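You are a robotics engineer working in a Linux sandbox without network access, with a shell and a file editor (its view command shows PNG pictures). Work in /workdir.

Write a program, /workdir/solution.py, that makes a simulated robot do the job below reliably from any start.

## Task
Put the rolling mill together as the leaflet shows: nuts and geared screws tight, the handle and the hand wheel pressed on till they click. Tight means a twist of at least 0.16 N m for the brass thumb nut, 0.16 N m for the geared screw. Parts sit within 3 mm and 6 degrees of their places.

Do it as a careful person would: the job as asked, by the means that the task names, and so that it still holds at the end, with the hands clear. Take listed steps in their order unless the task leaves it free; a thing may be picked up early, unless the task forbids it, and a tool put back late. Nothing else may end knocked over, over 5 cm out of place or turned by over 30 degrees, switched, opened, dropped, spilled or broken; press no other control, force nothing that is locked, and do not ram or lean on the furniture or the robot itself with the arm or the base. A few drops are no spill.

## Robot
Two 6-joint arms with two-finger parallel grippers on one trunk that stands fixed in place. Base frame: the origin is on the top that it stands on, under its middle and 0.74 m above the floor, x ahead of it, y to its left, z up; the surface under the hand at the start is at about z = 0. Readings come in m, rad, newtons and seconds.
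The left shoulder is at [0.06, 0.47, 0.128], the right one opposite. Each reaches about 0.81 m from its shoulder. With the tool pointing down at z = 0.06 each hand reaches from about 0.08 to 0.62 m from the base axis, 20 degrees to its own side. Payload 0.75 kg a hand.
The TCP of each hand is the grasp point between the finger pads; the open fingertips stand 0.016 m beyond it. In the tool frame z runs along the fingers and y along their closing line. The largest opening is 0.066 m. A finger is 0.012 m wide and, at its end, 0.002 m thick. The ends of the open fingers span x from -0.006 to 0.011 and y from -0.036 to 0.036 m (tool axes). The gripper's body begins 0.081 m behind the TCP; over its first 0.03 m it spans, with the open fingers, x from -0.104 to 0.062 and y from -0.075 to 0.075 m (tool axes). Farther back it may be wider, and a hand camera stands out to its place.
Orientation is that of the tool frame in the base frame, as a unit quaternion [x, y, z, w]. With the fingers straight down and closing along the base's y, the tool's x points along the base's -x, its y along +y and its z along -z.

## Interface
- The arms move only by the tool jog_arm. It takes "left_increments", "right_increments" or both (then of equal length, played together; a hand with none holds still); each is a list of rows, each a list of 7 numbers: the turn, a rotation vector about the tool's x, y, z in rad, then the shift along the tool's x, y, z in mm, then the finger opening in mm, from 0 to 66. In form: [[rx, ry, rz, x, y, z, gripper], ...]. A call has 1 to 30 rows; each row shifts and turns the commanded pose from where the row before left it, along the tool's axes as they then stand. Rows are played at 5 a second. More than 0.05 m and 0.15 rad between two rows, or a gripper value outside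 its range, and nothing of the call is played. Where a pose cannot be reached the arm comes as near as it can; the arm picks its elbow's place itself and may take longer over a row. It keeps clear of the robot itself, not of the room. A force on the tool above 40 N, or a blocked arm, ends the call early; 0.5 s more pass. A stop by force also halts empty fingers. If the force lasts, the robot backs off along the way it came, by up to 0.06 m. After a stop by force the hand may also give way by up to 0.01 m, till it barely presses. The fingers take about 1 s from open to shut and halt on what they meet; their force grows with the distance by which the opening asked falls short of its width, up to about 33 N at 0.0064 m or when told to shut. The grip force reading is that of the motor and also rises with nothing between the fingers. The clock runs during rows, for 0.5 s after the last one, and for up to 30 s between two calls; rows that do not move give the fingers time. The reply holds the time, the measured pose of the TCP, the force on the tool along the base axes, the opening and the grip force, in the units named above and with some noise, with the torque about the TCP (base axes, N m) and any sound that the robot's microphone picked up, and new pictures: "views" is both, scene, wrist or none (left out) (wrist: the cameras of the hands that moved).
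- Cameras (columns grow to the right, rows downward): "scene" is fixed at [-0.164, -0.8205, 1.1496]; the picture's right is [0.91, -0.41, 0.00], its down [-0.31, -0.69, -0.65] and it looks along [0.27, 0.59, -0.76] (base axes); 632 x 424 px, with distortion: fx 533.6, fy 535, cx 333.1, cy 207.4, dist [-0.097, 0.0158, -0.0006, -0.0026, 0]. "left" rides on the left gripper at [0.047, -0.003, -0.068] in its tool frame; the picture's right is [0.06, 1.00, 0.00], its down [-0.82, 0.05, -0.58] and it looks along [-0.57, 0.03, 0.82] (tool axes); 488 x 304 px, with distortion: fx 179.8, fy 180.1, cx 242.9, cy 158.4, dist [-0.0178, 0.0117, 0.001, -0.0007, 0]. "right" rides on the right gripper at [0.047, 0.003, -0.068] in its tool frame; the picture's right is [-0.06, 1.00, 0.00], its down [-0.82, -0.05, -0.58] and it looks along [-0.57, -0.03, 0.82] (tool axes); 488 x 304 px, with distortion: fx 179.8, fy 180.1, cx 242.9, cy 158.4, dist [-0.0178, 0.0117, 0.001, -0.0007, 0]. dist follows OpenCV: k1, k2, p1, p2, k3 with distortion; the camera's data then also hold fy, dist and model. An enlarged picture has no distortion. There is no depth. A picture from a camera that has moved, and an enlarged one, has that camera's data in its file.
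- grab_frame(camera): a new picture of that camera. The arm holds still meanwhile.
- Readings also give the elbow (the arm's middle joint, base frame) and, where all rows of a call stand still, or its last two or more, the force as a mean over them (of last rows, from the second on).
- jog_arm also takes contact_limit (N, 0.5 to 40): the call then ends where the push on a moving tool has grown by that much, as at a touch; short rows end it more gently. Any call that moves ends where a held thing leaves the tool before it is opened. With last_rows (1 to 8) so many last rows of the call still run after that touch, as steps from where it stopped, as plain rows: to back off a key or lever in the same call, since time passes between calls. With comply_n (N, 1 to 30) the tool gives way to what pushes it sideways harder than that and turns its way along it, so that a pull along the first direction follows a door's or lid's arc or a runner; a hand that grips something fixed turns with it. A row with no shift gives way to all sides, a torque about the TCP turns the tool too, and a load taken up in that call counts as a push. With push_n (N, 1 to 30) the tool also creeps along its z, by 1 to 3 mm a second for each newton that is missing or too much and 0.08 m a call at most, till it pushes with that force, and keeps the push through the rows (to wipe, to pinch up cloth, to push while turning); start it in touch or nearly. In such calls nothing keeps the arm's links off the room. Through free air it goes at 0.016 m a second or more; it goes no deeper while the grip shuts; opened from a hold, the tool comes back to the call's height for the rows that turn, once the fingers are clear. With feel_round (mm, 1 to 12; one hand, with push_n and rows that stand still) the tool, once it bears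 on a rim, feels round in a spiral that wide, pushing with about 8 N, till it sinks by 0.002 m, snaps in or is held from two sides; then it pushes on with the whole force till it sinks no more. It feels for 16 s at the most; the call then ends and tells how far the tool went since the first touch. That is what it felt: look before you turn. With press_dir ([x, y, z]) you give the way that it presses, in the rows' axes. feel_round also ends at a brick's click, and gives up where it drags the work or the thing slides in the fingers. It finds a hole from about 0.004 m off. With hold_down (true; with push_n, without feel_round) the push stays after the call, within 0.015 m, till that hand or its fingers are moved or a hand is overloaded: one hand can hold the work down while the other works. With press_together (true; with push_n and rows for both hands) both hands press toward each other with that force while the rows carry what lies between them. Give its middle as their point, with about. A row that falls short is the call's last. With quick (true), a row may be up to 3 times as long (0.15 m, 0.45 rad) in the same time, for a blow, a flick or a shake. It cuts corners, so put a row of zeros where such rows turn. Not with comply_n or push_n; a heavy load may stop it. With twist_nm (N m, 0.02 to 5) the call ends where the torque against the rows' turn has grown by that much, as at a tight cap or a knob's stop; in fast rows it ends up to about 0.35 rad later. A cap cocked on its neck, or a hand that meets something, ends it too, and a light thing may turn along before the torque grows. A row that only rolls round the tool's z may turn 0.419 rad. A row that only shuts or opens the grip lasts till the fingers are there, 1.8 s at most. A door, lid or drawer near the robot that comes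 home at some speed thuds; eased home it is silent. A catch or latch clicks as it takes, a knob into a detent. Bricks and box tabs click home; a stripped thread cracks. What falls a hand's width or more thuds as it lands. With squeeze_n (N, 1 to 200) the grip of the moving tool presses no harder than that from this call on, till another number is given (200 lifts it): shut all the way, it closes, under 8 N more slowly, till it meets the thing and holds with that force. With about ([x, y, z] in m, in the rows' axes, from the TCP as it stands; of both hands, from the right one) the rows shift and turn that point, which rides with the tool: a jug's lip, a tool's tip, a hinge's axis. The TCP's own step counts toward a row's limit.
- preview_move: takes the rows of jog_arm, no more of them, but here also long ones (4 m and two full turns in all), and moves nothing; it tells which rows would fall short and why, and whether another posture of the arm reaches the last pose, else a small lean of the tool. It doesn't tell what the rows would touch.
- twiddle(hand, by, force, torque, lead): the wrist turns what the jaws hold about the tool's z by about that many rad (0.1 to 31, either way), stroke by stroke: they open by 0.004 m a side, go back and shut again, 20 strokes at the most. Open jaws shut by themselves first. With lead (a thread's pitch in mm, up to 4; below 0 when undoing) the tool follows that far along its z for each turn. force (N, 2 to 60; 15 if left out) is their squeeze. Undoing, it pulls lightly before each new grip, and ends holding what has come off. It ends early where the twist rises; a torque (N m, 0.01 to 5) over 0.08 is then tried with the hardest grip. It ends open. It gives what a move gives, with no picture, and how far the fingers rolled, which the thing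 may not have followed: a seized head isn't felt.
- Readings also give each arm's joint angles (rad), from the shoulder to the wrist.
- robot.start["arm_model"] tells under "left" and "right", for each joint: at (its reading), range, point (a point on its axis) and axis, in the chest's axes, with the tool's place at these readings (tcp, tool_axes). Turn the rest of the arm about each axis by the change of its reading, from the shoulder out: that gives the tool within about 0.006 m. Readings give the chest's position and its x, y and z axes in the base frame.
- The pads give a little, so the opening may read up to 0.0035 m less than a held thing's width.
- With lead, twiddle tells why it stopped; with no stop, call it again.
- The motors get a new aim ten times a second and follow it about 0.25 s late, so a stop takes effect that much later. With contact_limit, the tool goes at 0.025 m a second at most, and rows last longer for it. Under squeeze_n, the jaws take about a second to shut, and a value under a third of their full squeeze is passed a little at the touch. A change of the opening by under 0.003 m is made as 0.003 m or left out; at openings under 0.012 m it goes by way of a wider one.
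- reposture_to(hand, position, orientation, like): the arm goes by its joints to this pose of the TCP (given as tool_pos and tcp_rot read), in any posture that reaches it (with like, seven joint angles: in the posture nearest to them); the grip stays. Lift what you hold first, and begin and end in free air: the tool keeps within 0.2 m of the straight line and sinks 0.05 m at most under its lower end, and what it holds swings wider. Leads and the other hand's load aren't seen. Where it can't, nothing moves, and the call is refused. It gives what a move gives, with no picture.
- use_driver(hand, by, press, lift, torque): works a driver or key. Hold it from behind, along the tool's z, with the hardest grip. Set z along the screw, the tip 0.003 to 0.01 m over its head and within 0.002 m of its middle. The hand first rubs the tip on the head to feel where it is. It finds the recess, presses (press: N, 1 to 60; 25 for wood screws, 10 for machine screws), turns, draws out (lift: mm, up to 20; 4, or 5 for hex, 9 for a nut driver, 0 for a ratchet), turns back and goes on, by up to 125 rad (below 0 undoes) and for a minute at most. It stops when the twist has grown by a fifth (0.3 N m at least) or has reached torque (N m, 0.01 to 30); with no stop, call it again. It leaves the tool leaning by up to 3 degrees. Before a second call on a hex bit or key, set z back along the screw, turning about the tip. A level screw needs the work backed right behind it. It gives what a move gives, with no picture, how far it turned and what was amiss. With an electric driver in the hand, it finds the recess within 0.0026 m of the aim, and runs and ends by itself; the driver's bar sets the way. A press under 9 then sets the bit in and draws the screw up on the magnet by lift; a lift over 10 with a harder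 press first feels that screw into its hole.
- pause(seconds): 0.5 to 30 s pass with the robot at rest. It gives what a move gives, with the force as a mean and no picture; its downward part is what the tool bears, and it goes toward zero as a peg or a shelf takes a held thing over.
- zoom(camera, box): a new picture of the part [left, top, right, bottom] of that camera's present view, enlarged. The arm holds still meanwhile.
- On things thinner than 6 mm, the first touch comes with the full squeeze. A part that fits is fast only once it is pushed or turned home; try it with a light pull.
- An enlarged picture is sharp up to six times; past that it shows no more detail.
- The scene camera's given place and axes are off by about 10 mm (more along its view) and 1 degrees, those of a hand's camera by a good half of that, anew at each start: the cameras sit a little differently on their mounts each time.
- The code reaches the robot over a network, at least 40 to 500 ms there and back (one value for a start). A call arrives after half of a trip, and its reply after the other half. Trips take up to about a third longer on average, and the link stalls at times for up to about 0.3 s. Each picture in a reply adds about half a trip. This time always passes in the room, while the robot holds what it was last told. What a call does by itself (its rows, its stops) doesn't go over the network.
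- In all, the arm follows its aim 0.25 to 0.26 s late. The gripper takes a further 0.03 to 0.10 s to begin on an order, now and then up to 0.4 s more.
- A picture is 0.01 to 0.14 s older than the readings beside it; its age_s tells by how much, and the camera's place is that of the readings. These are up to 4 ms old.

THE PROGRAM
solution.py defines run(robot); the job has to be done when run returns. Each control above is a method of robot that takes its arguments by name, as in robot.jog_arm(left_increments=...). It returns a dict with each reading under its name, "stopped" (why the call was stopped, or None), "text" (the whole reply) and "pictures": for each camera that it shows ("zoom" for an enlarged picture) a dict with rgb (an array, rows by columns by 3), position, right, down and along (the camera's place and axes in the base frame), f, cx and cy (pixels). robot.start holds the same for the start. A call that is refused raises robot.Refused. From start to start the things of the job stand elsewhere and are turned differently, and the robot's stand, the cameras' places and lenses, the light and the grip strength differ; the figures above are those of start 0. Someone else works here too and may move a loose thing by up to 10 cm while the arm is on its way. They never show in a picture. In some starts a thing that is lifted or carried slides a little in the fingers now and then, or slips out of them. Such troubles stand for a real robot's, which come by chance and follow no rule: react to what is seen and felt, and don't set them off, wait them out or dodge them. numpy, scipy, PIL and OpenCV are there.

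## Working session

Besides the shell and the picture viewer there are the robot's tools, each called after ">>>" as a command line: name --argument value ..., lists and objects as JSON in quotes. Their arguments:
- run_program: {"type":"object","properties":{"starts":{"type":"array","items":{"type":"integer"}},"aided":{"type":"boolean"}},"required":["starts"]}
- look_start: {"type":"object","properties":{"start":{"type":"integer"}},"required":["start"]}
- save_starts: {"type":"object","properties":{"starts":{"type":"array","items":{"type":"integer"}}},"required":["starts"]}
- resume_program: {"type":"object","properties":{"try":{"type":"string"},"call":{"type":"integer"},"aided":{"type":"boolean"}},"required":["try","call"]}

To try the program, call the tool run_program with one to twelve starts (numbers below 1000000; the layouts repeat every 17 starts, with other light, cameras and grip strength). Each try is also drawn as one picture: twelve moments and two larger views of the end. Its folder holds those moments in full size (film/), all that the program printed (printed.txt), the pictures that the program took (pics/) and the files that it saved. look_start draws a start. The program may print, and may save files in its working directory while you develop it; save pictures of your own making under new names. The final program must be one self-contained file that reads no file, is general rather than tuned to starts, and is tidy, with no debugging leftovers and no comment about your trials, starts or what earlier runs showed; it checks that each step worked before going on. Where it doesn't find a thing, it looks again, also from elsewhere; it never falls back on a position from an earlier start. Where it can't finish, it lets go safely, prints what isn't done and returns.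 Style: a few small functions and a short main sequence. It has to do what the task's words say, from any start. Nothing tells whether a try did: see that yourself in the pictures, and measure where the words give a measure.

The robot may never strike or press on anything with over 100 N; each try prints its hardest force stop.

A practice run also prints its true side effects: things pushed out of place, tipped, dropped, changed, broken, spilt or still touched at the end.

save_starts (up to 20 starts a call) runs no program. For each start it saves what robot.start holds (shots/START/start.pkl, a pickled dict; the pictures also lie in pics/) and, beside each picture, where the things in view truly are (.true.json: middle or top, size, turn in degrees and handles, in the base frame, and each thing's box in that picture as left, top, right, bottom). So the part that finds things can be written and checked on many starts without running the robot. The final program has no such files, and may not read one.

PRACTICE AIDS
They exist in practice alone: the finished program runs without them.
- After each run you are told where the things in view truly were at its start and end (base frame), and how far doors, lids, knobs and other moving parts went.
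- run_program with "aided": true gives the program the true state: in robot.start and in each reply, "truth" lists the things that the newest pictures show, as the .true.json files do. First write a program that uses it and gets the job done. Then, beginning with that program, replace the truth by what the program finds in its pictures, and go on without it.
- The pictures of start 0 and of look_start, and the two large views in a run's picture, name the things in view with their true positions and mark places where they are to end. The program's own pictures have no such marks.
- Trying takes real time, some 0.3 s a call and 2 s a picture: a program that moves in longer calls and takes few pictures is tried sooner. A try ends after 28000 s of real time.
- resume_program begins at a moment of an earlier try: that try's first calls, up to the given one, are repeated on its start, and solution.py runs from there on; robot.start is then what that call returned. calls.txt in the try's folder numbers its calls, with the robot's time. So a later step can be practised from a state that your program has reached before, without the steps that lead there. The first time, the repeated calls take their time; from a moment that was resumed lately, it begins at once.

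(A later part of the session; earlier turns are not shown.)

>>> run_program --starts '[20,21,22,23,25,26,27,28,29,31,32,33]'

```text
start 20: the program ran to its end; ended at 1902 s after 904 calls; force stops 0; side effects: none; picture: runs/023_start20/film.png
truly, at the start (base frame, m): mill frame middle [0.304, 0.04, 0.073], turned -90.0 degrees; short bronze bearing middle [0.143, 0.056, 0.011], turned -2.0 degrees; tall bronze bearing middle [0.603, 0.382, 0.018], turned -173.0 degrees; black pressure block middle [0.199, 0.338, 0.015], turned -84.0 degrees; short bronze bearing middle [0.168, -0.026, 0.011], turned -30.0 degrees; tall bronze bearing middle [0.39, 0.464, 0.015], turned -85.0 degrees; black pressure block middle [0.47, 0.032, 0.009], turned 51.0 degrees; plain roller middle [0.377, 0.284, 0.032], turned 180.0 degrees; grooved roller middle [0.439, 0.297, 0.032], turned 180.0 degrees; gear guard middle [0.271, 0.395, 0.058], turned -90.0 degrees; feed table middle [0.421, -0.289, 0.042], turned 83.0 degrees; red bridge middle [0.429, -0.175, 0.03], turned -90.0 degrees; mill washer middle [0.278, -0.215, 0.018], turned -90.0 degrees; mill washer middle [0.236, -0.215, 0.018], turned -90.0 degrees; brass gear middle [0.243, -0.141, 0.024], turned -46.0 degrees; geared screw middle [0.386, -0.404, 0.026], turned -13.0 degrees
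truly, at the end (base frame, m): mill frame middle [0.304, 0.04, 0.073], turned -90.0 degrees; tall bronze bearing middle [0.303, -0.008, 0.074], turned -90.0 degrees; black pressure block middle [0.304, -0.008, 0.1], turned 90.0 degrees; tall bronze bearing middle [0.304, 0.089, 0.074], turned -90.0 degrees; black pressure block middle [0.304, 0.089, 0.1], turned 90.0 degrees; plain roller middle [0.303, 0.035, 0.057], turned 179.0 degrees; grooved roller middle [0.303, 0.047, 0.09], turned 0.0 degrees; gear guard middle [0.304, 0.114, 0.063], turned -90.0 degrees; feed table middle [0.262, 0.04, 0.047], turned -90.0 degrees; red bridge middle [0.303, 0.039, 0.139], turned -90.0 degrees; mill washer middle [0.278, 0.088, 0.129], turned -49.0 degrees; brass gear middle [0.304, 0.04, 0.165], turned -48.0 degrees; geared screw middle [0.303, -0.009, 0.136], turned 8.0 degrees; geared screw middle [0.303, 0.087, 0.136], turned 128.0 degrees; black tee handle middle [0.304, 0.04, 0.183], turned -91.0 degrees; hand wheel middle [0.303, -0.04, 0.057], turned -1.0 degrees

start 21: the program ran to its end; ended at 2228 s after 989 calls; force stops 1, the hardest at 41 N; side effects: none; picture: runs/023_start21/film.png
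truly, at the start (base frame, m): mill frame middle [0.318, -0.011, 0.073], turned -87.0 degrees; short bronze bearing middle [0.189, 0.006, 0.011], turned 175.0 degrees; tall bronze bearing middle [0.523, 0.285, 0.018], turned -22.0 degrees; black pressure block middle [0.461, 0.074, 0.009], turned -126.0 degrees; short bronze bearing middle [0.438, -0.02, 0.011], turned -103.0 degrees; tall bronze bearing middle [0.106, 0.028, 0.018], turned 87.0 degrees; plain roller middle [0.383, 0.254, 0.032], turned -180.0 degrees; grooved roller middle [0.445, 0.267, 0.032], turned -180.0 degrees; gear guard middle [0.276, 0.363, 0.058], turned -90.0 degrees; feed table middle [0.577, -0.306, 0.033], turned 28.0 degrees; red bridge middle [0.429, -0.225, 0.03], turned -90.0 degrees; mill washer middle [0.278, -0.265, 0.018], turned -90.0 degrees; brass gear middle [0.119, -0.233, 0.015], turned 7.0 degrees; brass thumb nut middle [0.426, -0.099, 0.007], turned 145.0 degrees; geared screw middle [0.246, -0.458, 0.026], turned 105.0 degrees; brass thumb nut middle [0.406, -0.499, 0.007], turned -135.0 degrees
truly, at the end (base frame, m): mill frame middle [0.318, -0.011, 0.073], turned -86.0 degrees; tall bronze bearing middle [0.322, -0.059, 0.074], turned 94.0 degrees; black pressure block middle [0.315, 0.038, 0.1], turned -86.0 degrees; black pressure block middle [0.321, -0.059, 0.1], turned 94.0 degrees; plain roller middle [0.319, -0.016, 0.057], turned -176.0 degrees; grooved roller middle [0.318, -0.004, 0.09], turned -176.0 degrees; gear guard middle [0.313, 0.064, 0.063], turned -87.0 degrees; feed table middle [0.276, -0.014, 0.047], turned -86.0 degrees; red bridge middle [0.318, -0.011, 0.139], turned -87.0 degrees; mill washer middle [0.347, -0.057, 0.129],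 turned -55.0 degrees; brass gear middle [0.318, -0.011, 0.165], turned -11.0 degrees; brass thumb nut middle [0.289, 0.036, 0.137], turned 172.0 degrees; geared screw middle [0.321, -0.059, 0.136], turned -128.0 degrees; geared screw middle [0.315, 0.037, 0.136], turned 136.0 degrees; black tee handle middle [0.318, -0.011, 0.183], turned 92.0 degrees; hand wheel middle [0.325, -0.09, 0.057], turned 4.0 degrees

start 22: the program ran to its end; ended at 1902 s after 1013 calls; force stops 0; side effects: none; picture: runs/023_start22/film.png
truly, at the start (base frame, m): mill frame middle [0.302, 0.031, 0.073], turned -94.0 degrees; short bronze bearing middle [0.431, 0.111, 0.011], turned 52.0 degrees; tall bronze bearing middle [0.294, 0.348, 0.027], turned 1.0 degrees; black pressure block middle [0.095, 0.248, 0.009], turned 1.0 degrees; short bronze bearing middle [0.215, 0.513, 0.011], turned 12.0 degrees; tall bronze bearing middle [0.347, 0.167, 0.023], turned 9.0 degrees; black pressure block middle [0.172, 0.131, 0.009], turned -99.0 degrees; plain roller middle [0.383, 0.304, 0.032], turned -180.0 degrees; grooved roller middle [0.445, 0.317, 0.032], turned -180.0 degrees; gear guard middle [0.276, 0.413, 0.058], turned -90.0 degrees; feed table middle [0.228, -0.381, 0.023], turned -105.0 degrees; red bridge middle [0.429, -0.175, 0.03], turned -90.0 degrees; mill washer middle [0.278, -0.215, 0.018], turned -90.0 degrees; mill washer middle [0.236, -0.215, 0.018], turned -90.0 degrees; brass gear middle [0.256, -0.41, 0.015], turned -58.0 degrees; brass thumb nut middle [0.149, 0.035, 0.007], turned -129.0 degrees
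truly, at the end (base frame, m): mill frame middle [0.302, 0.031, 0.073], turned -94.0 degrees; short bronze bearing middle [0.306, 0.08, 0.045], turned -94.0 degrees; tall bronze bearing middle [0.299, -0.017, 0.074], turned -94.0 degrees; black pressure block middle [0.299, -0.017, 0.1], turned 86.0 degrees; short bronze bearing middle [0.299, -0.017, 0.045], turned -94.0 degrees; tall bronze bearing middle [0.306, 0.08, 0.074], turned 86.0 degrees; black pressure block middle [0.305, 0.08, 0.1], turned -94.0 degrees; plain roller middle [0.302, 0.026, 0.057], turned 176.0 degrees; grooved roller middle [0.303, 0.039, 0.09], turned 176.0 degrees; gear guard middle [0.308, 0.105, 0.063], turned -94.0 degrees; feed table middle [0.26, 0.033, 0.047], turned -94.0 degrees; red bridge middle [0.302, 0.031, 0.139], turned -94.0 degrees; brass gear middle [0.302, 0.031, 0.165], turned -13.0 degrees; brass thumb nut middle [0.279, 0.081, 0.137], turned -132.0 degrees; geared screw middle [0.298, -0.016, 0.136], turned 56.0 degrees; geared screw middle [0.305, 0.079, 0.136], turned 127.0 degrees

start 23: the program ran to its end; ended at 2008 s after 966 calls; force stops 3, the hardest at 40 N; side effects: none; picture: runs/023_start23/film.png
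truly, at the start (base frame, m): mill frame middle [0.295, 0.039, 0.073], turned -64.0 degrees; short bronze bearing middle [0.324, 0.526, 0.011], turned 91.0 degrees; tall bronze bearing middle [0.399, 0.462, 0.023], turned -39.0 degrees; short bronze bearing middle [0.192, 0.488, 0.011], turned -158.0 degrees; tall bronze bearing middle [0.296, 0.272, 0.027], turned 120.0 degrees; black pressure block middle [0.537, 0.33, 0.009], turned 87.0 degrees; plain roller middle [0.383, 0.304, 0.032], turned -180.0 degrees; grooved roller middle [0.445, 0.317, 0.032], turned -180.0 degrees; gear guard middle [0.276, 0.413, 0.058], turned -90.0 degrees; feed table middle [0.335, -0.421, 0.033], turned -170.0 degrees; red bridge middle [0.429, -0.175, 0.03], turned -90.0 degrees; mill washer middle [0.278, -0.215, 0.018], turned -90.0 degrees; mill washer middle [0.236, -0.215, 0.018], turned -90.0 degrees; brass gear middle [0.141, -0.334, 0.015], turned 125.0 degrees; brass thumb nut middle [0.444, 0.104, 0.007], turned 68.0 degrees; geared screw middle [0.512, -0.241, 0.026], turned 82.0 degrees
truly, at the end (base frame, m): mill frame middle [0.302, 0.049, 0.073], turned -56.0 degrees; short bronze bearing middle [0.329, 0.009, 0.045], turned 124.0 degrees; tall bronze bearing middle [0.329, 0.009, 0.074], turned -55.0 degrees; tall bronze bearing middle [0.274, 0.089, 0.074], turned -56.0 degrees; black pressure block middle [0.328, 0.009, 0.1], turned 124.0 degrees; plain roller middle [0.305, 0.044, 0.057], turned -145.0 degrees; grooved roller middle [0.298, 0.054, 0.09], turned -146.0 degrees; gear guard middle [0.26, 0.111, 0.063], turned -56.0 degrees; feed table middle [0.267, 0.025, 0.047], turned 124.0 degrees; red bridge middle [0.302, 0.049, 0.139], turned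 -56.0 degrees; brass gear middle [0.302, 0.049, 0.165], turned -16.0 degrees; brass thumb nut middle [0.253, 0.074, 0.137], turned 28.0 degrees; geared screw middle [0.329, 0.009, 0.136], turned 120.0 degrees; geared screw middle [0.276, 0.089, 0.136], turned 132.0 degrees; black tee handle middle [0.302, 0.049, 0.183], turned 114.0 degrees; hand wheel middle [0.348, -0.018, 0.056], turned -147.0 degrees

start 25: the program ran to its end; ended at 2004 s after 853 calls; force stops 0; side effects: none; picture: runs/023_start25/film.png
truly, at the start (base frame, m): mill frame middle [0.3, 0.004, 0.073], turned -88.0 degrees; short bronze bearing middle [0.27, 0.144, 0.02], turned -57.0 degrees; tall bronze bearing middle [0.461, 0.127, 0.027], turned 91.0 degrees; black pressure block middle [0.129, 0.173, 0.009], turned 84.0 degrees; short bronze bearing middle [0.167, 0.344, 0.011], turned -170.0 degrees; tall bronze bearing middle [0.521, 0.304, 0.018], turned 62.0 degrees; black pressure block middle [0.273, 0.272, 0.018], turned 16.0 degrees; plain roller middle [0.383, 0.253, 0.032], turned 180.0 degrees; grooved roller middle [0.445, 0.266, 0.032], turned 180.0 degrees; gear guard middle [0.276, 0.363, 0.058], turned -90.0 degrees; feed table middle [0.121, -0.334, 0.033], turned -141.0 degrees; red bridge middle [0.542, -0.309, 0.021], turned 113.0 degrees; mill washer middle [0.278, -0.265, 0.018], turned -90.0 degrees; mill washer middle [0.236, -0.265, 0.018], turned -90.0 degrees; brass gear middle [0.45, -0.123, 0.02], turned -125.0 degrees; brass thumb nut middle [0.396, -0.362, 0.016], turned -112.0 degrees
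truly, at the end (base frame, m): mill frame middle [0.3, 0.004, 0.073], turned -88.0 degrees; short bronze bearing middle [0.299, 0.052, 0.045], turned -88.0 degrees; tall bronze bearing middle [0.298, 0.052, 0.074], turned 92.0 degrees; tall bronze bearing middle [0.301, -0.045, 0.074], turned 92.0 degrees; black pressure block middle [0.301, -0.045, 0.1], turned -88.0 degrees; plain roller middle [0.3, -0.001, 0.057], turned -178.0 degrees; grooved roller middle [0.3, 0.011, 0.09], turned -178.0 degrees; gear guard middle [0.297, 0.078, 0.063], turned -88.0 degrees; feed table middle [0.258, 0.002, 0.047], turned -88.0 degrees; red bridge middle [0.3, 0.004, 0.139], turned 92.0 degrees; brass gear middle [0.301, 0.004, 0.165], turned -140.0 degrees; geared screw middle [0.299, 0.052, 0.136], turned 120.0 degrees; brass thumb nut middle [0.272, 0.051, 0.137], turned -132.0 degrees; geared screw middle [0.302, -0.044, 0.136], turned 132.0 degrees; black tee handle middle [0.301, 0.004, 0.183], turned 91.0 degrees; hand wheel middle [0.302, -0.076, 0.057], turned 2.0 degrees

start 26: the program ran to its end; ended at 1934 s after 935 calls; force stops 0; side effects: none; picture: runs/023_start26/film.png
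truly, at the start (base frame, m): mill frame middle [0.311, 0.046, 0.073], turned -90.0 degrees; short bronze bearing middle [0.193, -0.018, 0.011], turned 145.0 degrees; tall bronze bearing middle [0.425, 0.429, 0.027], turned 73.0 degrees; black pressure block middle [0.412, 0.075, 0.009], turned 130.0 degrees; short bronze bearing middle [0.205, 0.125, 0.011], turned 173.0 degrees; tall bronze bearing middle [0.422, 0.0, 0.018], turned 84.0 degrees; black pressure block middle [0.277, 0.529, 0.009], turned -3.0 degrees; plain roller middle [0.383, 0.304, 0.032], turned -180.0 degrees; grooved roller middle [0.445, 0.317, 0.032], turned -180.0 degrees; gear guard middle [0.276, 0.413, 0.058], turned -90.0 degrees; feed table middle [0.575, -0.252, 0.033], turned -31.0 degrees; red bridge middle [0.429, -0.175, 0.03], turned -90.0 degrees; mill washer middle [0.278, -0.215, 0.018], turned -90.0 degrees; mill washer middle [0.236, -0.215, 0.018], turned -90.0 degrees; brass gear middle [0.521, -0.325, 0.015], turned 177.0 degrees; brass thumb nut middle [0.412, -0.054, 0.007], turned -43.0 degrees
truly, at the end (base frame, m): mill frame middle [0.311, 0.046, 0.073], turned -90.0 degrees; tall bronze bearing middle [0.311, -0.002, 0.074], turned 90.0 degrees; black pressure block middle [0.311, 0.095, 0.1], turned 90.0 degrees; tall bronze bearing middle [0.311, 0.095, 0.074], turned 90.0 degrees; black pressure block middle [0.311, -0.002, 0.1], turned -90.0 degrees; plain roller middle [0.311, 0.041, 0.057], turned 180.0 degrees; grooved roller middle [0.311, 0.053, 0.09], turned -180.0 degrees; gear guard middle [0.311, 0.121, 0.063], turned -90.0 degrees; feed table middle [0.27, 0.047, 0.047], turned -90.0 degrees; red bridge middle [0.312, 0.046, 0.139], turned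 -90.0 degrees; brass gear middle [0.312, 0.046, 0.165], turned -140.0 degrees; brass thumb nut middle [0.285, 0.094, 0.137], turned -58.0 degrees; geared screw middle [0.311, 0.094, 0.136], turned 36.0 degrees; geared screw middle [0.312, -0.002, 0.136], turned 100.0 degrees; black tee handle middle [0.312, 0.046, 0.183], turned 94.0 degrees; hand wheel middle [0.31, -0.033, 0.057], turned 0.0 degrees

start 27: the program ran to its end; ended at 1912 s after 945 calls; force stops 0; side effects: none; picture: runs/023_start27/film.png
truly, at the start (base frame, m): mill frame middle [0.327, 0.057, 0.073], turned -89.0 degrees; short bronze bearing middle [0.433, 0.178, 0.02], turned 152.0 degrees; tall bronze bearing middle [0.141, 0.198, 0.018], turned -101.0 degrees; black pressure block middle [0.213, 0.208, 0.018], turned -65.0 degrees; short bronze bearing middle [0.189, 0.499, 0.011], turned -159.0 degrees; tall bronze bearing middle [0.313, 0.263, 0.027], turned 153.0 degrees; black pressure block middle [0.341, 0.518, 0.009], turned 123.0 degrees; plain roller middle [0.383, 0.304, 0.032], turned -180.0 degrees; grooved roller middle [0.445, 0.317, 0.032], turned -180.0 degrees; gear guard middle [0.276, 0.413, 0.058], turned -90.0 degrees; feed table middle [0.517, -0.399, 0.033], turned 129.0 degrees; red bridge middle [0.429, -0.175, 0.03], turned -90.0 degrees; mill washer middle [0.278, -0.215, 0.018], turned -90.0 degrees; mill washer middle [0.236, -0.215, 0.018], turned -90.0 degrees; brass gear middle [0.343, -0.453, 0.015], turned -109.0 degrees; brass thumb nut middle [0.415, -0.043, 0.007], turned 127.0 degrees
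truly, at the end (base frame, m): mill frame middle [0.327, 0.057, 0.073], turned -89.0 degrees; short bronze bearing middle [0.326, 0.106, 0.045], turned 91.0 degrees; tall bronze bearing middle [0.329, 0.009, 0.074], turned -89.0 degrees; short bronze bearing middle [0.329, 0.009, 0.045], turned -89.0 degrees; tall bronze bearing middle [0.326, 0.106, 0.074], turned -89.0 degrees; black pressure block middle [0.329, 0.01, 0.1], turned 91.0 degrees; plain roller middle [0.328, 0.052, 0.057], turned -178.0 degrees; grooved roller middle [0.327, 0.065, 0.09], turned -178.0 degrees; gear guard middle [0.326, 0.132, 0.063], turned -89.0 degrees; feed table middle [0.286, 0.057, 0.047], turned 91.0 degrees; red bridge middle [0.328, 0.057, 0.139], turned -89.0 degrees; brass gear middle [0.328, 0.057, 0.165], turned 161.0 degrees; brass thumb nut middle [0.354, 0.01, 0.137], turned 99.0 degrees; geared screw middle [0.329, 0.009, 0.136], turned 40.0 degrees; brass thumb nut middle [0.3, 0.105, 0.137], turned -16.0 degrees; geared screw middle [0.326, 0.105, 0.136], turned 119.0 degrees

start 28: the program ran to its end; ended at 726 s after 300 calls; force stops 0; side effects: none; picture: runs/023_start28/film.png
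truly, at the start (base frame, m): mill frame middle [0.293, 0.056, 0.073], turned -91.0 degrees; short bronze bearing middle [0.301, 0.272, 0.02], turned 96.0 degrees; tall bronze bearing middle [0.184, 0.398, 0.023], turned 67.0 degrees; black pressure block middle [0.248, 0.347, 0.018], turned -178.0 degrees; short bronze bearing middle [0.191, 0.205, 0.016], turned -146.0 degrees; tall bronze bearing middle [0.588, 0.294, 0.018], turned 100.0 degrees; black pressure block middle [0.397, 0.479, 0.014], turned 37.0 degrees; plain roller middle [0.378, 0.316, 0.032], turned -178.0 degrees; grooved roller middle [0.439, 0.331, 0.032], turned -178.0 degrees; gear guard middle [0.268, 0.423, 0.058], turned -88.0 degrees; feed table middle [0.457, -0.245, 0.042], turned 18.0 degrees; red bridge middle [0.435, 0.043, 0.021], turned -120.0 degrees; mill washer middle [0.278, -0.215, 0.018], turned -90.0 degrees; mill washer middle [0.236, -0.215, 0.018], turned -90.0 degrees; brass gear middle [0.369, -0.296, 0.024], turned -73.0 degrees; brass thumb nut middle [0.172, 0.017, 0.007], turned 130.0 degrees
truly, at the end (base frame, m): mill frame middle [0.293, 0.056, 0.073], turned -91.0 degrees; short bronze bearing middle [0.292, 0.008, 0.045], turned 89.0 degrees; tall bronze bearing middle [0.294, 0.105, 0.074], turned 89.0 degrees; black pressure block middle [0.248, 0.347, 0.018], turned -178.0 degrees; short bronze bearing middle [0.294, 0.104, 0.045], turned 89.0 degrees; tall bronze bearing middle [0.671, 0.301, 0.015], turned 157.0 degrees; black pressure block middle [0.397, 0.479, 0.014], turned 37.0 degrees; plain roller middle [0.293, 0.05, 0.057], turned 179.0 degrees; grooved roller middle [0.439, 0.331, 0.032], turned -178.0 degrees; gear guard middle [0.268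, 0.423, 0.058], turned -88.0 degrees; feed table middle [0.457, -0.245, 0.042], turned 18.0 degrees; red bridge middle [0.435, 0.043, 0.021], turned -120.0 degrees; mill washer middle [0.278, -0.215, 0.018], turned -90.0 degrees; mill washer middle [0.236, -0.215, 0.018], turned -90.0 degrees; brass gear middle [0.369, -0.296, 0.024], turned -73.0 degrees; brass thumb nut middle [0.172, 0.017, 0.007], turned 130.0 degrees

start 29: the program ran to its end; ended at 1921 s after 1003 calls; force stops 0; side effects: none; picture: runs/023_start29/film.png
truly, at the start (base frame, m): mill frame middle [0.299, 0.044, 0.073], turned -88.0 degrees; short bronze bearing middle [0.16, 0.033, 0.011], turned -144.0 degrees; tall bronze bearing middle [0.468, 0.159, 0.023], turned 1.0 degrees; black pressure block middle [0.296, 0.231, 0.018], turned -112.0 degrees; short bronze bearing middle [0.243, 0.504, 0.011], turned -21.0 degrees; tall bronze bearing middle [0.13, 0.297, 0.018], turned -23.0 degrees; black pressure block middle [0.105, 0.164, 0.009], turned -118.0 degrees; plain roller middle [0.388, 0.305, 0.032], turned 180.0 degrees; grooved roller middle [0.45, 0.318, 0.032], turned 180.0 degrees; gear guard middle [0.281, 0.414, 0.058], turned -90.0 degrees; feed table middle [0.414, -0.161, 0.042], turned -1.0 degrees; red bridge middle [0.57, -0.269, 0.021], turned -136.0 degrees; mill washer middle [0.278, -0.215, 0.018], turned -90.0 degrees; brass gear middle [0.092, -0.124, 0.015], turned 154.0 degrees; brass thumb nut middle [0.396, -0.286, 0.016], turned 26.0 degrees; geared screw middle [0.295, -0.066, 0.021], turned -96.0 degrees
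truly, at the end (base frame, m): mill frame middle [0.299, 0.044, 0.073], turned -88.0 degrees; tall bronze bearing middle [0.296, 0.093, 0.074], turned 92.0 degrees; black pressure block middle [0.296, 0.093, 0.1], turned -88.0 degrees; short bronze bearing middle [0.301, -0.004, 0.045], turned -87.0 degrees; tall bronze bearing middle [0.301, -0.004, 0.074], turned -87.0 degrees; black pressure block middle [0.301, -0.003, 0.1], turned -87.0 degrees; plain roller middle [0.299, 0.039, 0.057], turned -177.0 degrees; grooved roller middle [0.298, 0.052, 0.09], turned -177.0 degrees; gear guard middle [0.295, 0.119, 0.063], turned -87.0 degrees; feed table middle [0.257, 0.043, 0.047], turned 93.0 degrees; red bridge middle [0.299, 0.045, 0.139], turned -88.0 degrees; brass gear middle [0.299, 0.045, 0.165], turned -157.0 degrees; geared screw middle [0.297, 0.093, 0.136], turned -91.0 degrees; brass thumb nut middle [0.271, 0.091, 0.137], turned -38.0 degrees; geared screw middle [0.301, -0.003, 0.136], turned 109.0 degrees; black tee handle middle [0.299, 0.045, 0.183], turned 92.0 degrees

start 31: the program ran to its end; ended at 1844 s after 900 calls; force stops 0; side effects: none; picture: runs/023_start31/film.png
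truly, at the start (base frame, m): mill frame middle [0.304, 0.04, 0.073], turned -90.0 degrees; short bronze bearing middle [0.097, 0.267, 0.011], turned 103.0 degrees; tall bronze bearing middle [0.438, 0.424, 0.027], turned 66.0 degrees; black pressure block middle [0.472, 0.19, 0.018], turned 11.0 degrees; short bronze bearing middle [0.416, 0.054, 0.011], turned 75.0 degrees; tall bronze bearing middle [0.154, 0.192, 0.018], turned 127.0 degrees; black pressure block middle [0.191, 0.112, 0.009], turned -60.0 degrees; plain roller middle [0.399, 0.303, 0.032], turned 178.0 degrees; grooved roller middle [0.461, 0.315, 0.032], turned 178.0 degrees; gear guard middle [0.295, 0.416, 0.058], turned -92.0 degrees; feed table middle [0.567, -0.25, 0.033], turned -95.0 degrees; red bridge middle [0.429, -0.175, 0.03], turned -90.0 degrees; mill washer middle [0.278, -0.215, 0.018], turned -90.0 degrees; mill washer middle [0.236, -0.215, 0.018], turned -90.0 degrees; brass gear middle [0.141, -0.201, 0.015], turned 96.0 degrees; brass thumb nut middle [0.181, 0.006, 0.007], turned 53.0 degrees
truly, at the end (base frame, m): mill frame middle [0.304, 0.04, 0.073], turned -90.0 degrees; tall bronze bearing middle [0.304, -0.008, 0.074], turned 90.0 degrees; black pressure block middle [0.305, -0.008, 0.1], turned 90.0 degrees; short bronze bearing middle [0.304, 0.089, 0.045], turned -90.0 degrees; plain roller middle [0.304, 0.035, 0.057], turned -180.0 degrees; grooved roller middle [0.304, 0.048, 0.09], turned -180.0 degrees; gear guard middle [0.305, 0.115, 0.063], turned -90.0 degrees; feed table middle [0.262, 0.041, 0.047], turned -90.0 degrees; red bridge middle [0.304, 0.04, 0.139], turned -90.0 degrees; brass gear middle [0.305, 0.04, 0.165], turned 77.0 degrees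; brass thumb nut middle [0.278, 0.088, 0.137], turned 15.0 degrees; geared screw middle [0.305, -0.008, 0.136], turned -105.0 degrees; brass thumb nut middle [0.33, -0.008, 0.137], turned 171.0 degrees; geared screw middle [0.304, 0.088, 0.136], turned 131.0 degrees; black tee handle middle [0.305, 0.04, 0.183], turned 94.0 degrees; hand wheel middle [0.304, -0.04, 0.057], turned 0.0 degrees

start 32: the program did not end by itself; ended at 145 s after 83 calls; force stops 0; side effects: none; picture: runs/023_start32/film.png
truly, at the start (base frame, m): mill frame middle [0.278, 0.029, 0.073], turned -94.0 degrees; short bronze bearing middle [0.207, 0.517, 0.011], turned -73.0 degrees; tall bronze bearing middle [0.397, 0.174, 0.023], turned -5.0 degrees; black pressure block middle [0.324, 0.276, 0.018], turned -42.0 degrees; short bronze bearing middle [0.141, -0.049, 0.011], turned -157.0 degrees; tall bronze bearing middle [0.455, 0.081, 0.018], turned 32.0 degrees; black pressure block middle [0.13, 0.211, 0.009], turned -134.0 degrees; plain roller middle [0.383, 0.304, 0.032], turned -180.0 degrees; grooved roller middle [0.445, 0.317, 0.032], turned -180.0 degrees; gear guard middle [0.276, 0.413, 0.058], turned -90.0 degrees; feed table middle [0.047, -0.176, 0.033], turned 32.0 degrees; red bridge middle [0.446, -0.171, 0.03], turned -90.0 degrees; mill washer middle [0.295, -0.21, 0.018], turned -90.0 degrees; mill washer middle [0.253, -0.21, 0.018], turned -90.0 degrees; brass gear middle [0.424, -0.404, 0.015], turned 90.0 degrees; brass thumb nut middle [0.123, -0.119, 0.007], turned -32.0 degrees
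truly, at the end (base frame, m): mill frame middle [0.278, 0.029, 0.073], turned -94.0 degrees; short bronze bearing middle [0.207, 0.517, 0.011], turned -73.0 degrees; tall bronze bearing middle [0.397, 0.174, 0.023], turned -5.0 degrees; black pressure block middle [0.324, 0.276, 0.018], turned -42.0 degrees; short bronze bearing middle [0.141, -0.049, 0.011], turned -157.0 degrees; tall bronze bearing middle [0.455, 0.081, 0.018], turned 32.0 degrees; black pressure block middle [0.13, 0.211, 0.009], turned -134.0 degrees; plain roller middle [0.383, 0.304, 0.032], turned -180.0 degrees; grooved roller middle [0.445, 0.317, 0.032], turned -180.0 degrees; gear guard middle [0.276, 0.413, 0.058], turned -90.0 degrees; feed table middle [0.047, -0.176, 0.033], turned 32.0 degrees; red bridge middle [0.446, -0.171, 0.03], turned -90.0 degrees; mill washer middle [0.295, -0.21, 0.018], turned -90.0 degrees; mill washer middle [0.253, -0.21, 0.018], turned -90.0 degrees; brass gear middle [0.424, -0.404, 0.015], turned 90.0 degrees; brass thumb nut middle [0.123, -0.119, 0.007], turned -32.0 degrees

start 33: the program ran to its end; ended at 1730 s after 860 calls; force stops 0; side effects: none; picture: runs/023_start33/film.png
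truly, at the start (base frame, m): mill frame middle [0.309, 0.018, 0.073], turned -91.0 degrees; short bronze bearing middle [0.156, 0.049, 0.011], turned -126.0 degrees; tall bronze bearing middle [0.325, 0.507, 0.018], turned -13.0 degrees; black pressure block middle [0.245, 0.489, 0.009], turned -52.0 degrees; short bronze bearing middle [0.26, 0.222, 0.02], turned 33.0 degrees; tall bronze bearing middle [0.427, 0.412, 0.027], turned -172.0 degrees; black pressure block middle [0.042, 0.277, 0.009], turned -111.0 degrees; plain roller middle [0.4, 0.282, 0.032], turned -178.0 degrees; grooved roller middle [0.462, 0.297, 0.032], turned -178.0 degrees; gear guard middle [0.29, 0.388, 0.058], turned -88.0 degrees; feed table middle [0.115, -0.096, 0.033], turned 91.0 degrees; red bridge middle [0.429, -0.175, 0.03], turned -90.0 degrees; mill washer middle [0.278, -0.215, 0.018], turned -90.0 degrees; mill washer middle [0.236, -0.215, 0.018], turned -90.0 degrees; brass gear middle [0.362, -0.374, 0.022], turned -145.0 degrees; brass thumb nut middle [0.184, -0.004, 0.007], turned -170.0 degrees
truly, at the end (base frame, m): mill frame middle [0.309, 0.018, 0.073], turned -91.0 degrees; tall bronze bearing middle [0.309, -0.031, 0.074], turned -91.0 degrees; black pressure block middle [0.309, -0.03, 0.1], turned -91.0 degrees; short bronze bearing middle [0.309, -0.03, 0.045], turned 89.0 degrees; tall bronze bearing middle [0.31, 0.066, 0.074], turned -91.0 degrees; plain roller middle [0.309, 0.013, 0.057], turned 179.0 degrees; grooved roller middle [0.31, 0.024, 0.09], turned 179.0 degrees; gear guard middle [0.31, 0.093, 0.063], turned -91.0 degrees; feed table middle [0.267, 0.018, 0.047], turned -91.0 degrees; red bridge middle [0.31, 0.018, 0.139], turned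 -91.0 degrees; brass gear middle [0.31, 0.018, 0.165], turned -20.0 degrees; brass thumb nut middle [0.335, -0.031, 0.137], turned 139.0 degrees; geared screw middle [0.311, 0.066, 0.136], turned 108.0 degrees; brass thumb nut middle [0.284, 0.066, 0.137], turned -22.0 degrees; geared screw middle [0.309, -0.03, 0.136], turned 130.0 degrees; black tee handle middle [0.31, 0.018, 0.183], turned 87.0 degrees
```

```bash
cd /workdir/runs; for d in 023_start*; do echo "== $d"; grep -E "FAILED|MISHAP|SLIP|END|no plan|none known|Trace|Error|search|survey" $d/out.txt | cut -c1-190 | head -14; done; cat 023_start32/printed.txt | tail; tail -5 023_start32/out.txt | cut -c1-300
```

```text
== 023_start20
[904 1902s v230] END 0 0
== 023_start21
[116 236s v50] MISHAP the short bearing is not where it was [449. -71.  56.]
[122 248s v52] search 0 [('short bearing', [469.0, -58.0, 11.0], np.float64(0.95), 0)]
[779 1724s v218] survey 1 [('hand wheel', [255.0, -376.0, 37.0], np.float64(0.89), 89), ('brass gear', [117.0, -238.0, 15.0], np.float64(0.84), 0), ('handle', [334.0, -455.0, 9.0], np.float6
[989 2228s v260] END 0 0
== 023_start22
[335 598s v139] survey 1 [('hand wheel', [261.0, -321.0, 37.0], np.float64(0.79), 89), ('geared screw', [347.0, -221.0, 37.0], np.float64(0.81), 1), ('washer', [281.0, -215.0, 18.0], np.floa
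[385 698s v163] survey 2 [('geared screw', [347.0, -220.0, 38.0], np.float64(0.77), 1), ('hand wheel', [262.0, -320.0, 38.0], np.float64(0.75), 90), ('washer', [240.0, -214.0, 18.0], np.floa
[1013 1902s v282] END 0 0
== 023_start23
[92 163s v41] MISHAP the hand does not get to the short bearing [210. 493.  43.]
[98 175s v43] search 0 [('short bearing', [197.0, 487.0, 11.0], np.float64(0.87), 0)]
[106 216s v45] MISHAP the hand does not get to the short bearing [209. 491.  45.]
[112 227s v47] search 0 [('short bearing', [197.0, 487.0, 11.0], np.float64(0.86), 0)]
[964 1998s v244] FAILED 19
[966 2008s v244] END 0 0
== 023_start25
[853 2004s v221] END 0 0
== 023_start26
[93 165s v41] MISHAP the short bearing slipped out of the fingers [209. 124.  65.]
[99 179s v43] search 0 [('short bearing', [202.0, 123.0, 11.0], np.float64(0.96), 0)]
[277 582s v109] MISHAP the pressure block slipped out of the fingers [283. 531.  51.]
[284 598s v111] search 0 [('pressure block', [282.0, 529.0, 9.0], np.float64(0.8), 1)]
[935 1934s v234] END 0 0
== 023_start27
[205 420s v84] MISHAP the tall bearing is not where it was [138. 202.  60.]
[211 432s v86] search 0 [('tall bearing', [71.0, 247.0, 17.0], np.float64(0.92), 0)]
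[945 1912s v236] END 0 0
== 023_start28
[191 414s v78] MISHAP the tall bearing slipped out of the fingers [593. 306. 233.]
[197 428s v80] search 0 []
[201 456s v82] search 1 []
[250 570s v106] survey 1 [('grooved roller', [443.0, 331.0, 32.0], np.float64(0.8), 91), ('hand wheel', [259.0, -321.0, 37.0], np.float64(0.82), 89), ('geared screw', [346.0, -223.0, 37.0], 
[298 691s v129] survey 2 [('grooved roller', [443.0, 331.0, 32.0], np.float64(0.82), 91), ('hand wheel', [260.0, -321.0, 37.0], np.float64(0.79), 90), ('geared screw', [347.0, -223.0, 38.0],
[298 691s v129] none known
[298 691s v129] FAILED 4
[300 726s v129] END 0 0
== 023_start29
[369 716s v143] SLIP the bridge slipped out of the fingers [321.43 267.92  37.3 ]
[369 716s v143] MISHAP the bridge slipped out of the fingers [ 576. -263.  191.]
[375 726s v145] search 0 [('bridge', [579.0, -272.0, 21.0], np.float64(0.86), 0)]
[1003 1921s v253] END 0 0
== 023_start31
[266 557s v109] SLIP the pressure block slipped out of the fingers [-198.08  170.46   90.64]
[266 557s v109] MISHAP the pressure block slipped out of the fingers [467. 190. 209.]
[272 573s v111] search 0 [('pressure block', [474.0, 189.0, 18.0], np.float64(0.74), 0)]
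[900 1844s v235] END 0 0
== 023_start32
== 023_start33
[860 1730s v222] END 0 0
[25 51s v11] right frame 0.57 [ 19.1 -18.2   3.7   0.7   2.   -9.6] [0.48 0.12]
[27 56s v12] frame look failed 0.336996336996337
[29 60s v13] right frame 0.65 [ 9.6  3.3 -4.8  1.8  0.9 -0.9] [0.82 0.27]
[31 66s v14] right frame 0.58 [-3.2 -0.6  1.1  0.1  0.3  0.1] [0.55 0.1 ]
[33 70s v15] right frame 0.59 [ 1.6  1.4 -1.   0.4  0.  -0.2] [0.7  0.28]
```

```bash
cd /workdir; ls -la runs/023_start32; tail -3 runs/023_start32/calls.txt | cut -c1-200; dmesg 2>/dev/null | tail -5; cat /sys/fs/cgroup/memory.events 2>/dev/null; cat /sys/fs/cgroup/memory.max /sys/fs/cgroup/memory.peak 2>/dev/null; free -m; df -h /workdir | tail -1
```

```text
total 1736
drwxr-xr-x  5 agent agent    4096 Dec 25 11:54 .
drwxr-xr-x 89 agent agent    4096 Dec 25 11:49 ..
-rw-r--r--  1 agent agent    1395 Jan  1  1970 calls.txt
drwxr-xr-x  2 agent agent    4096 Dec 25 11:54 film
-rw-r--r--  1 agent agent 1500563 Jan  1  1970 film.png
-rw-r--r--  1 agent agent  120872 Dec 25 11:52 jogs.pkl
-rw-r--r--  1 agent agent     743 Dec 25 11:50 out.txt
drwxr-xr-x  2 agent agent    4096 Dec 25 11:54 pics
-rw-r--r--  1 agent agent       0 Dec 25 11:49 printed.txt
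-rw-r--r--  1 agent agent  122148 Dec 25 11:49 solution.py
drwxr-xr-x  2 agent agent    4096 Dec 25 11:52 views
81 141.5 s zoom
82 144.3 s jog_arm
83 144.4 s zoom
               total        used        free      shared  buff/cache   available
Mem:            3984         391        2843          13         992        3593
Swap:              0           0           0
/dev/vda        252G  5.5G   76G   7% /
```

View /workdir/runs/023_start23/film.png

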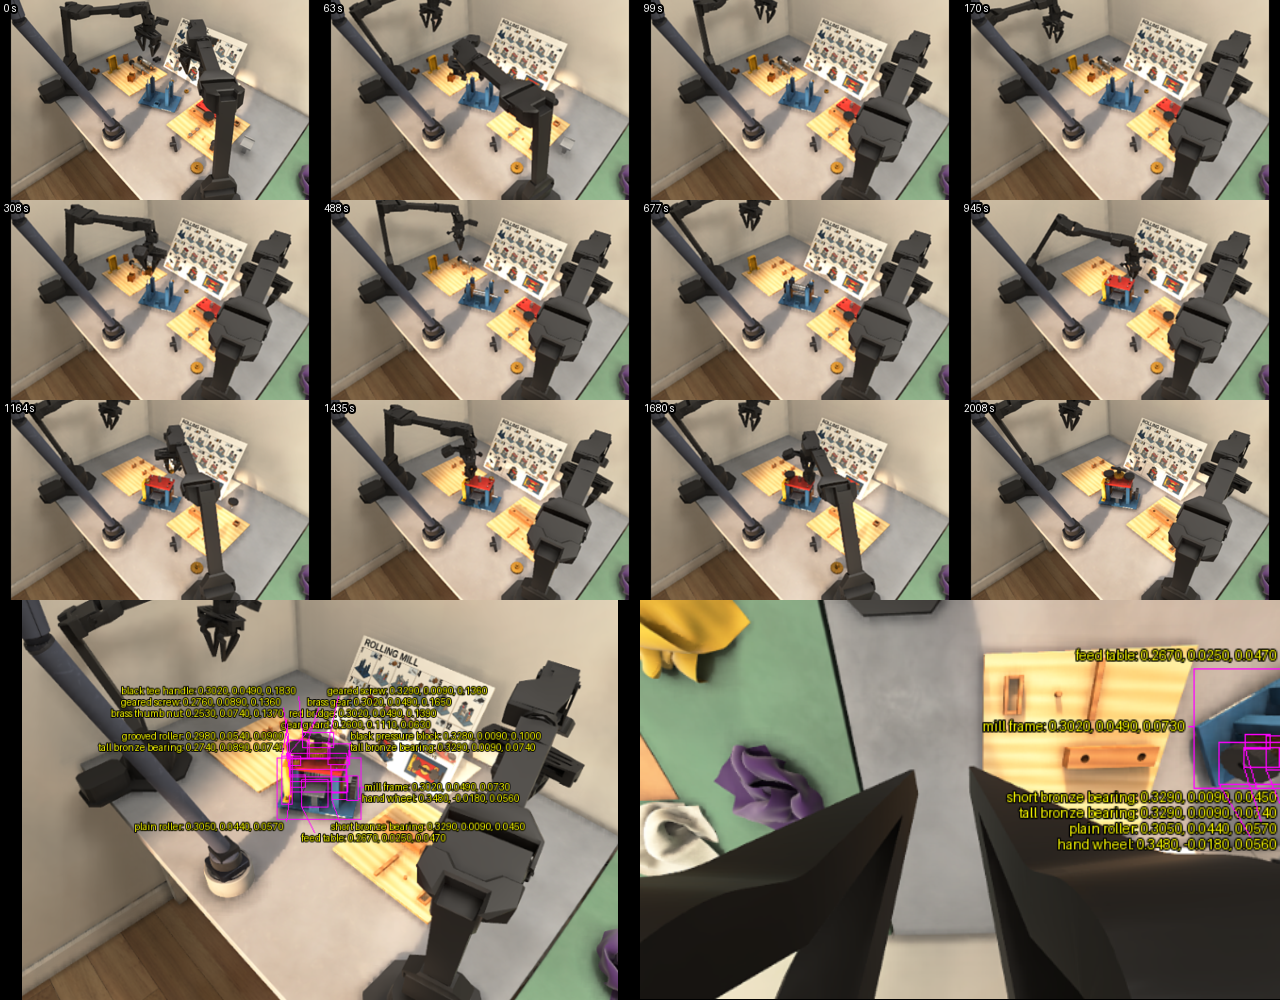

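```bash
cd /workdir/runs; for n in 23; do echo "== $n"; sed -n '/STEP 19/,$p' 023_start$n/out.txt | cut -c1-230 | grep -v "^\[[0-9 sv]*\]    >  *jog_arm *$" | head -70; done
```

```text
== 23
[885 1830s v224] STEP 19
[885 1830s v224] PLAN hand wheel [ 254. -324.   36.] right 1.2 w 55.6 tilt 16 25 drop 3.5 direct
[888 1842s v225]   identify hand wheel ('hand wheel', 0.77, array([-0.01,  2.7 ,  0.32]), 91)
[891 1847s v226]   at part 0.84 [ 0.5  0.1  0.8  0.2 -0.1 -0.2] [ 0.1 -0.5  1.1]
[892 1849s v226]   gripped 54.7 of 55.6 force 33.0
[894 1852s v227]   in hand True 0.86 54.7 [-0.  -1.5  0.4 -0.1 -0.   0. ]
[898 1859s v229]   look (True, True) mill 0.87 [ 1.   1.5  1.   0.2 -0.1 -0.7] load 0.84 [ 0.  -0.2  0.2 -0.   0.  -0. ] [30.26  0.16  0.43]
[899 1862s v229]   near [21.48  0.42  1.04] 0.34
[900 1865s v229]   sink [11.75 -0.03  0.05] to 12.5 [-2.3 -2.5 -0.7]
[901 1867s v229]   sink [ 2.45 -0.17  0.23] to 2.0 [-2.6 -4.8 -0.4]
[906 1875s v231]      guesses [(0.78, [0.0, -0.1, 0.2]), (0.75, [0.0, -0.3, 0.3]), (0.35, [0.1, 0.2, 12.7]), (0.36, [0.2, -0.4, 11.5])]
[906 1875s v231]   inspect 0.78 [ 0.24 -0.23  0.08] [0.1 0.9 0. ]
[913 1891s v232]   at wheel True [-0.3   0.64 -0.7 ] [ 0.29 -0.64 -0.71] [ 1.2 -0.7 -1.2  0.1 -0.   0.2] [ 2.2  2.1 -1.4]
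[914 1893s v232]   pressed 12 [349.24 -51.91  70.57] [ -0.2 -11.2  -1.9] False
[915 1896s v232]   pressed 16 [352.   -49.85  69.45] [ -2.3 -22.3   2.6] False
[916 1898s v232]   pressed 20 [354.1  -48.35  67.92] [ -3.8 -25.7   2.8] False
[917 1900s v232]   pressed 24 [354.29 -47.71  67.24] [ -4.1 -31.2   6.8] False
[918 1903s v232]    > jog_arm stopped in row 8 (right hand): the held thing left the tool; the commanded pose is now the measured one
[918 1903s v232]   pressed 28 [354.9  -48.41  66.73] [-3.2 -3.8  1.6] False
[919 1905s v232]    > jog_arm stops so far: 1, the hardest at 40 N stopped in row 7 (right hand): the force on the tool passed its limit at 40 N (the readings are from after the stop); the commanded pose is now the measured one
[919 1905s v232]   pressed 30 [356.61 -46.6   66.35] [-3.2 -3.   3. ] False
[924 1910s v234]      guesses [(0.92, [-0.5, 0.4, 1.6]), (0.93, [-0.7, -0.0, 2.3]), (0.93, [-0.9, -0.5, 2.9]), (0.36, [-1.1, 0.7, 13.3]), (0.33, [-1.4, 1.1, 15.6])]
[924 1910s v234]   inspect 0.93 [2.88 1.14 0.67] [-1.3 -2.4  0. ]
[927 1915s v236]      guesses [(0.87, [-0.7, 0.3, 2.1]), (0.87, [-0.7, 0.2, 2.1]), (0.86, [-0.7, 0.1, 2.2]), (0.36, [-1.2, 0.5, 13.6]), (0.24, [3.1, -1.1, 20.4])]
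[927 1915s v236]   inspect 0.87 [ 2.14  1.22 -0.04] [-1.4 -2.1 -0. ]
[932 1929s v237]   at wheel True [-0.37  0.73 -0.57] [ 0.25 -0.52 -0.82] [ 0.9 -1.2 -1.   0.   0.1 -0.3] [ 0.8  1.7 -3.2]
[933 1932s v237]    > jog_arm stops so far: 1, the hardest at 40 N
[933 1932s v237]   pressed 12 [354.98 -49.34  69.55] [ -1.2 -13.9  -2. ] False
[934 1934s v237]    > jog_arm stops so far: 1, the hardest at 40 N
[934 1934s v237]   pressed 16 [356.57 -47.26  68.26] [ -4.  -21.8  -0.3] False
[935 1936s v237]    > jog_arm stops so far: 1, the hardest at 40 N
[935 1936s v237]   pressed 20 [357.18 -46.57  67.73] [ -7.3 -27.3   2.2] False
[936 1939s v237]    > jog_arm stops so far: 1, the hardest at 40 N
[936 1939s v237]   pressed 24 [358.19 -45.87  67.22] [ -6.6 -30.6   3.2] False
[937 1941s v237]    > jog_arm stops so far: 1, the hardest at 40 N
[937 1941s v237]   pressed 28 [363.74 -40.    66.67] [ -3.8 -32.4   1.3] False
[938 1944s v237]    > jog_arm stops so far: 2, the hardest at 40 N stopped in row 7 (right hand): the arm was blocked (hand on something outside); the commanded pose is now the measured one
[938 1944s v237]   pressed 30 [367.69 -36.76  66.5 ] [-1.5 -2.2  0.8] False
[943 1949s v239]      guesses [(0.89, [-2.1, 1.1, -0.6]), (0.9, [-2.3, 0.6, 0.1]), (0.91, [-2.4, 0.1, 0.8]), (0.29, [-4.1, 1.7, 13.6]), (0.27, [-3.5, 1.6, 16.2])]
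[943 1949s v239]   inspect 0.91 [0.75 3.15 0.56] [-2.5 -3.8  0. ]
[946 1954s v241]      guesses [(0.83, [-1.0, 0.4, 1.4]), (0.83, [-1.0, 0.2, 1.5]), (0.83, [-1.0, 0.0, 1.5]), (0.37, [-1.5, 0.5, 13.2]), (0.31, [-0.9, -0.0, 13.5])]
[946 1954s v241]   inspect 0.83 [ 1.38  1.31 -0.09] [-0.8 -1.   0. ]
[952 1972s v242]   at wheel True [-0.43  0.69 -0.58] [-0.3   0.49  0.82] [-1.1  0.4 -1.4 -0.2 -0.1 -0.2] [-1.3 -1.7  0.5]
[953 1974s v242]    > jog_arm stops so far: 2, the hardest at 40 N
[953 1974s v242]   pressed 12 [367.98 -40.19  57.92] [ 1.9 -7.5  2. ] False
[954 1976s v242]    > jog_arm stops so far: 2, the hardest at 40 N
[954 1976s v242]   pressed 16 [370.88 -37.94  58.99] [ -1.3 -22.9   8.6] False
[955 1979s v242]    > jog_arm stops so far: 2, the hardest at 40 N
[955 1979s v242]   pressed 20 [371.35 -37.38  59.18] [ -3.7 -27.8  10.9] False
[956 1981s v242]    > jog_arm stops so far: 2, the hardest at 40 N
[956 1981s v242]   pressed 24 [371.48 -36.94  59.26] [ -4.8 -33.5  12.4] False
[957 1983s v242]    > jog_arm stops so far: 3, the hardest at 40 N stopped in row 5 (right hand): the force on the tool passed its limit at 40 N (the readings are from after the stop); the commanded pose is now the measured one
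[957 1983s v242]   pressed 28 [371.12 -38.08  59.57] [-3.4 -5.2  4.8] False
[958 1985s v242]    > jog_arm stops so far: 4, the hardest at 40 N stopped in row 8 (right hand): the force on the tool passed its limit at 40 N (the readings are from after the stop); the commanded pose is now the measured one
[958 1985s v242]   pressed 30 [373.95 -35.76  60.08] [-0.3 -0.1  1.4] False
[964 1998s v244]      guesses [(0.89, [-1.4, 0.7, 0.9]), (0.89, [-1.6, 0.2, 1.6]), (0.89, [-1.5, -0.4, 2.4]), (0.25, [0.7, -0.0, 15.9]), (0.32, [-2.5, 0.9, 16.7])]
[964 1998s v244]   inspect 0.89 [1.56 1.84 0.27] [-0.8 -1.3  0. ]
[964 1998s v244] FAILED 19
[964 1998s v244] checkpoint 19
[964 1998s v244] cpu 12.5
[966 2008s v244] END 0 0
```

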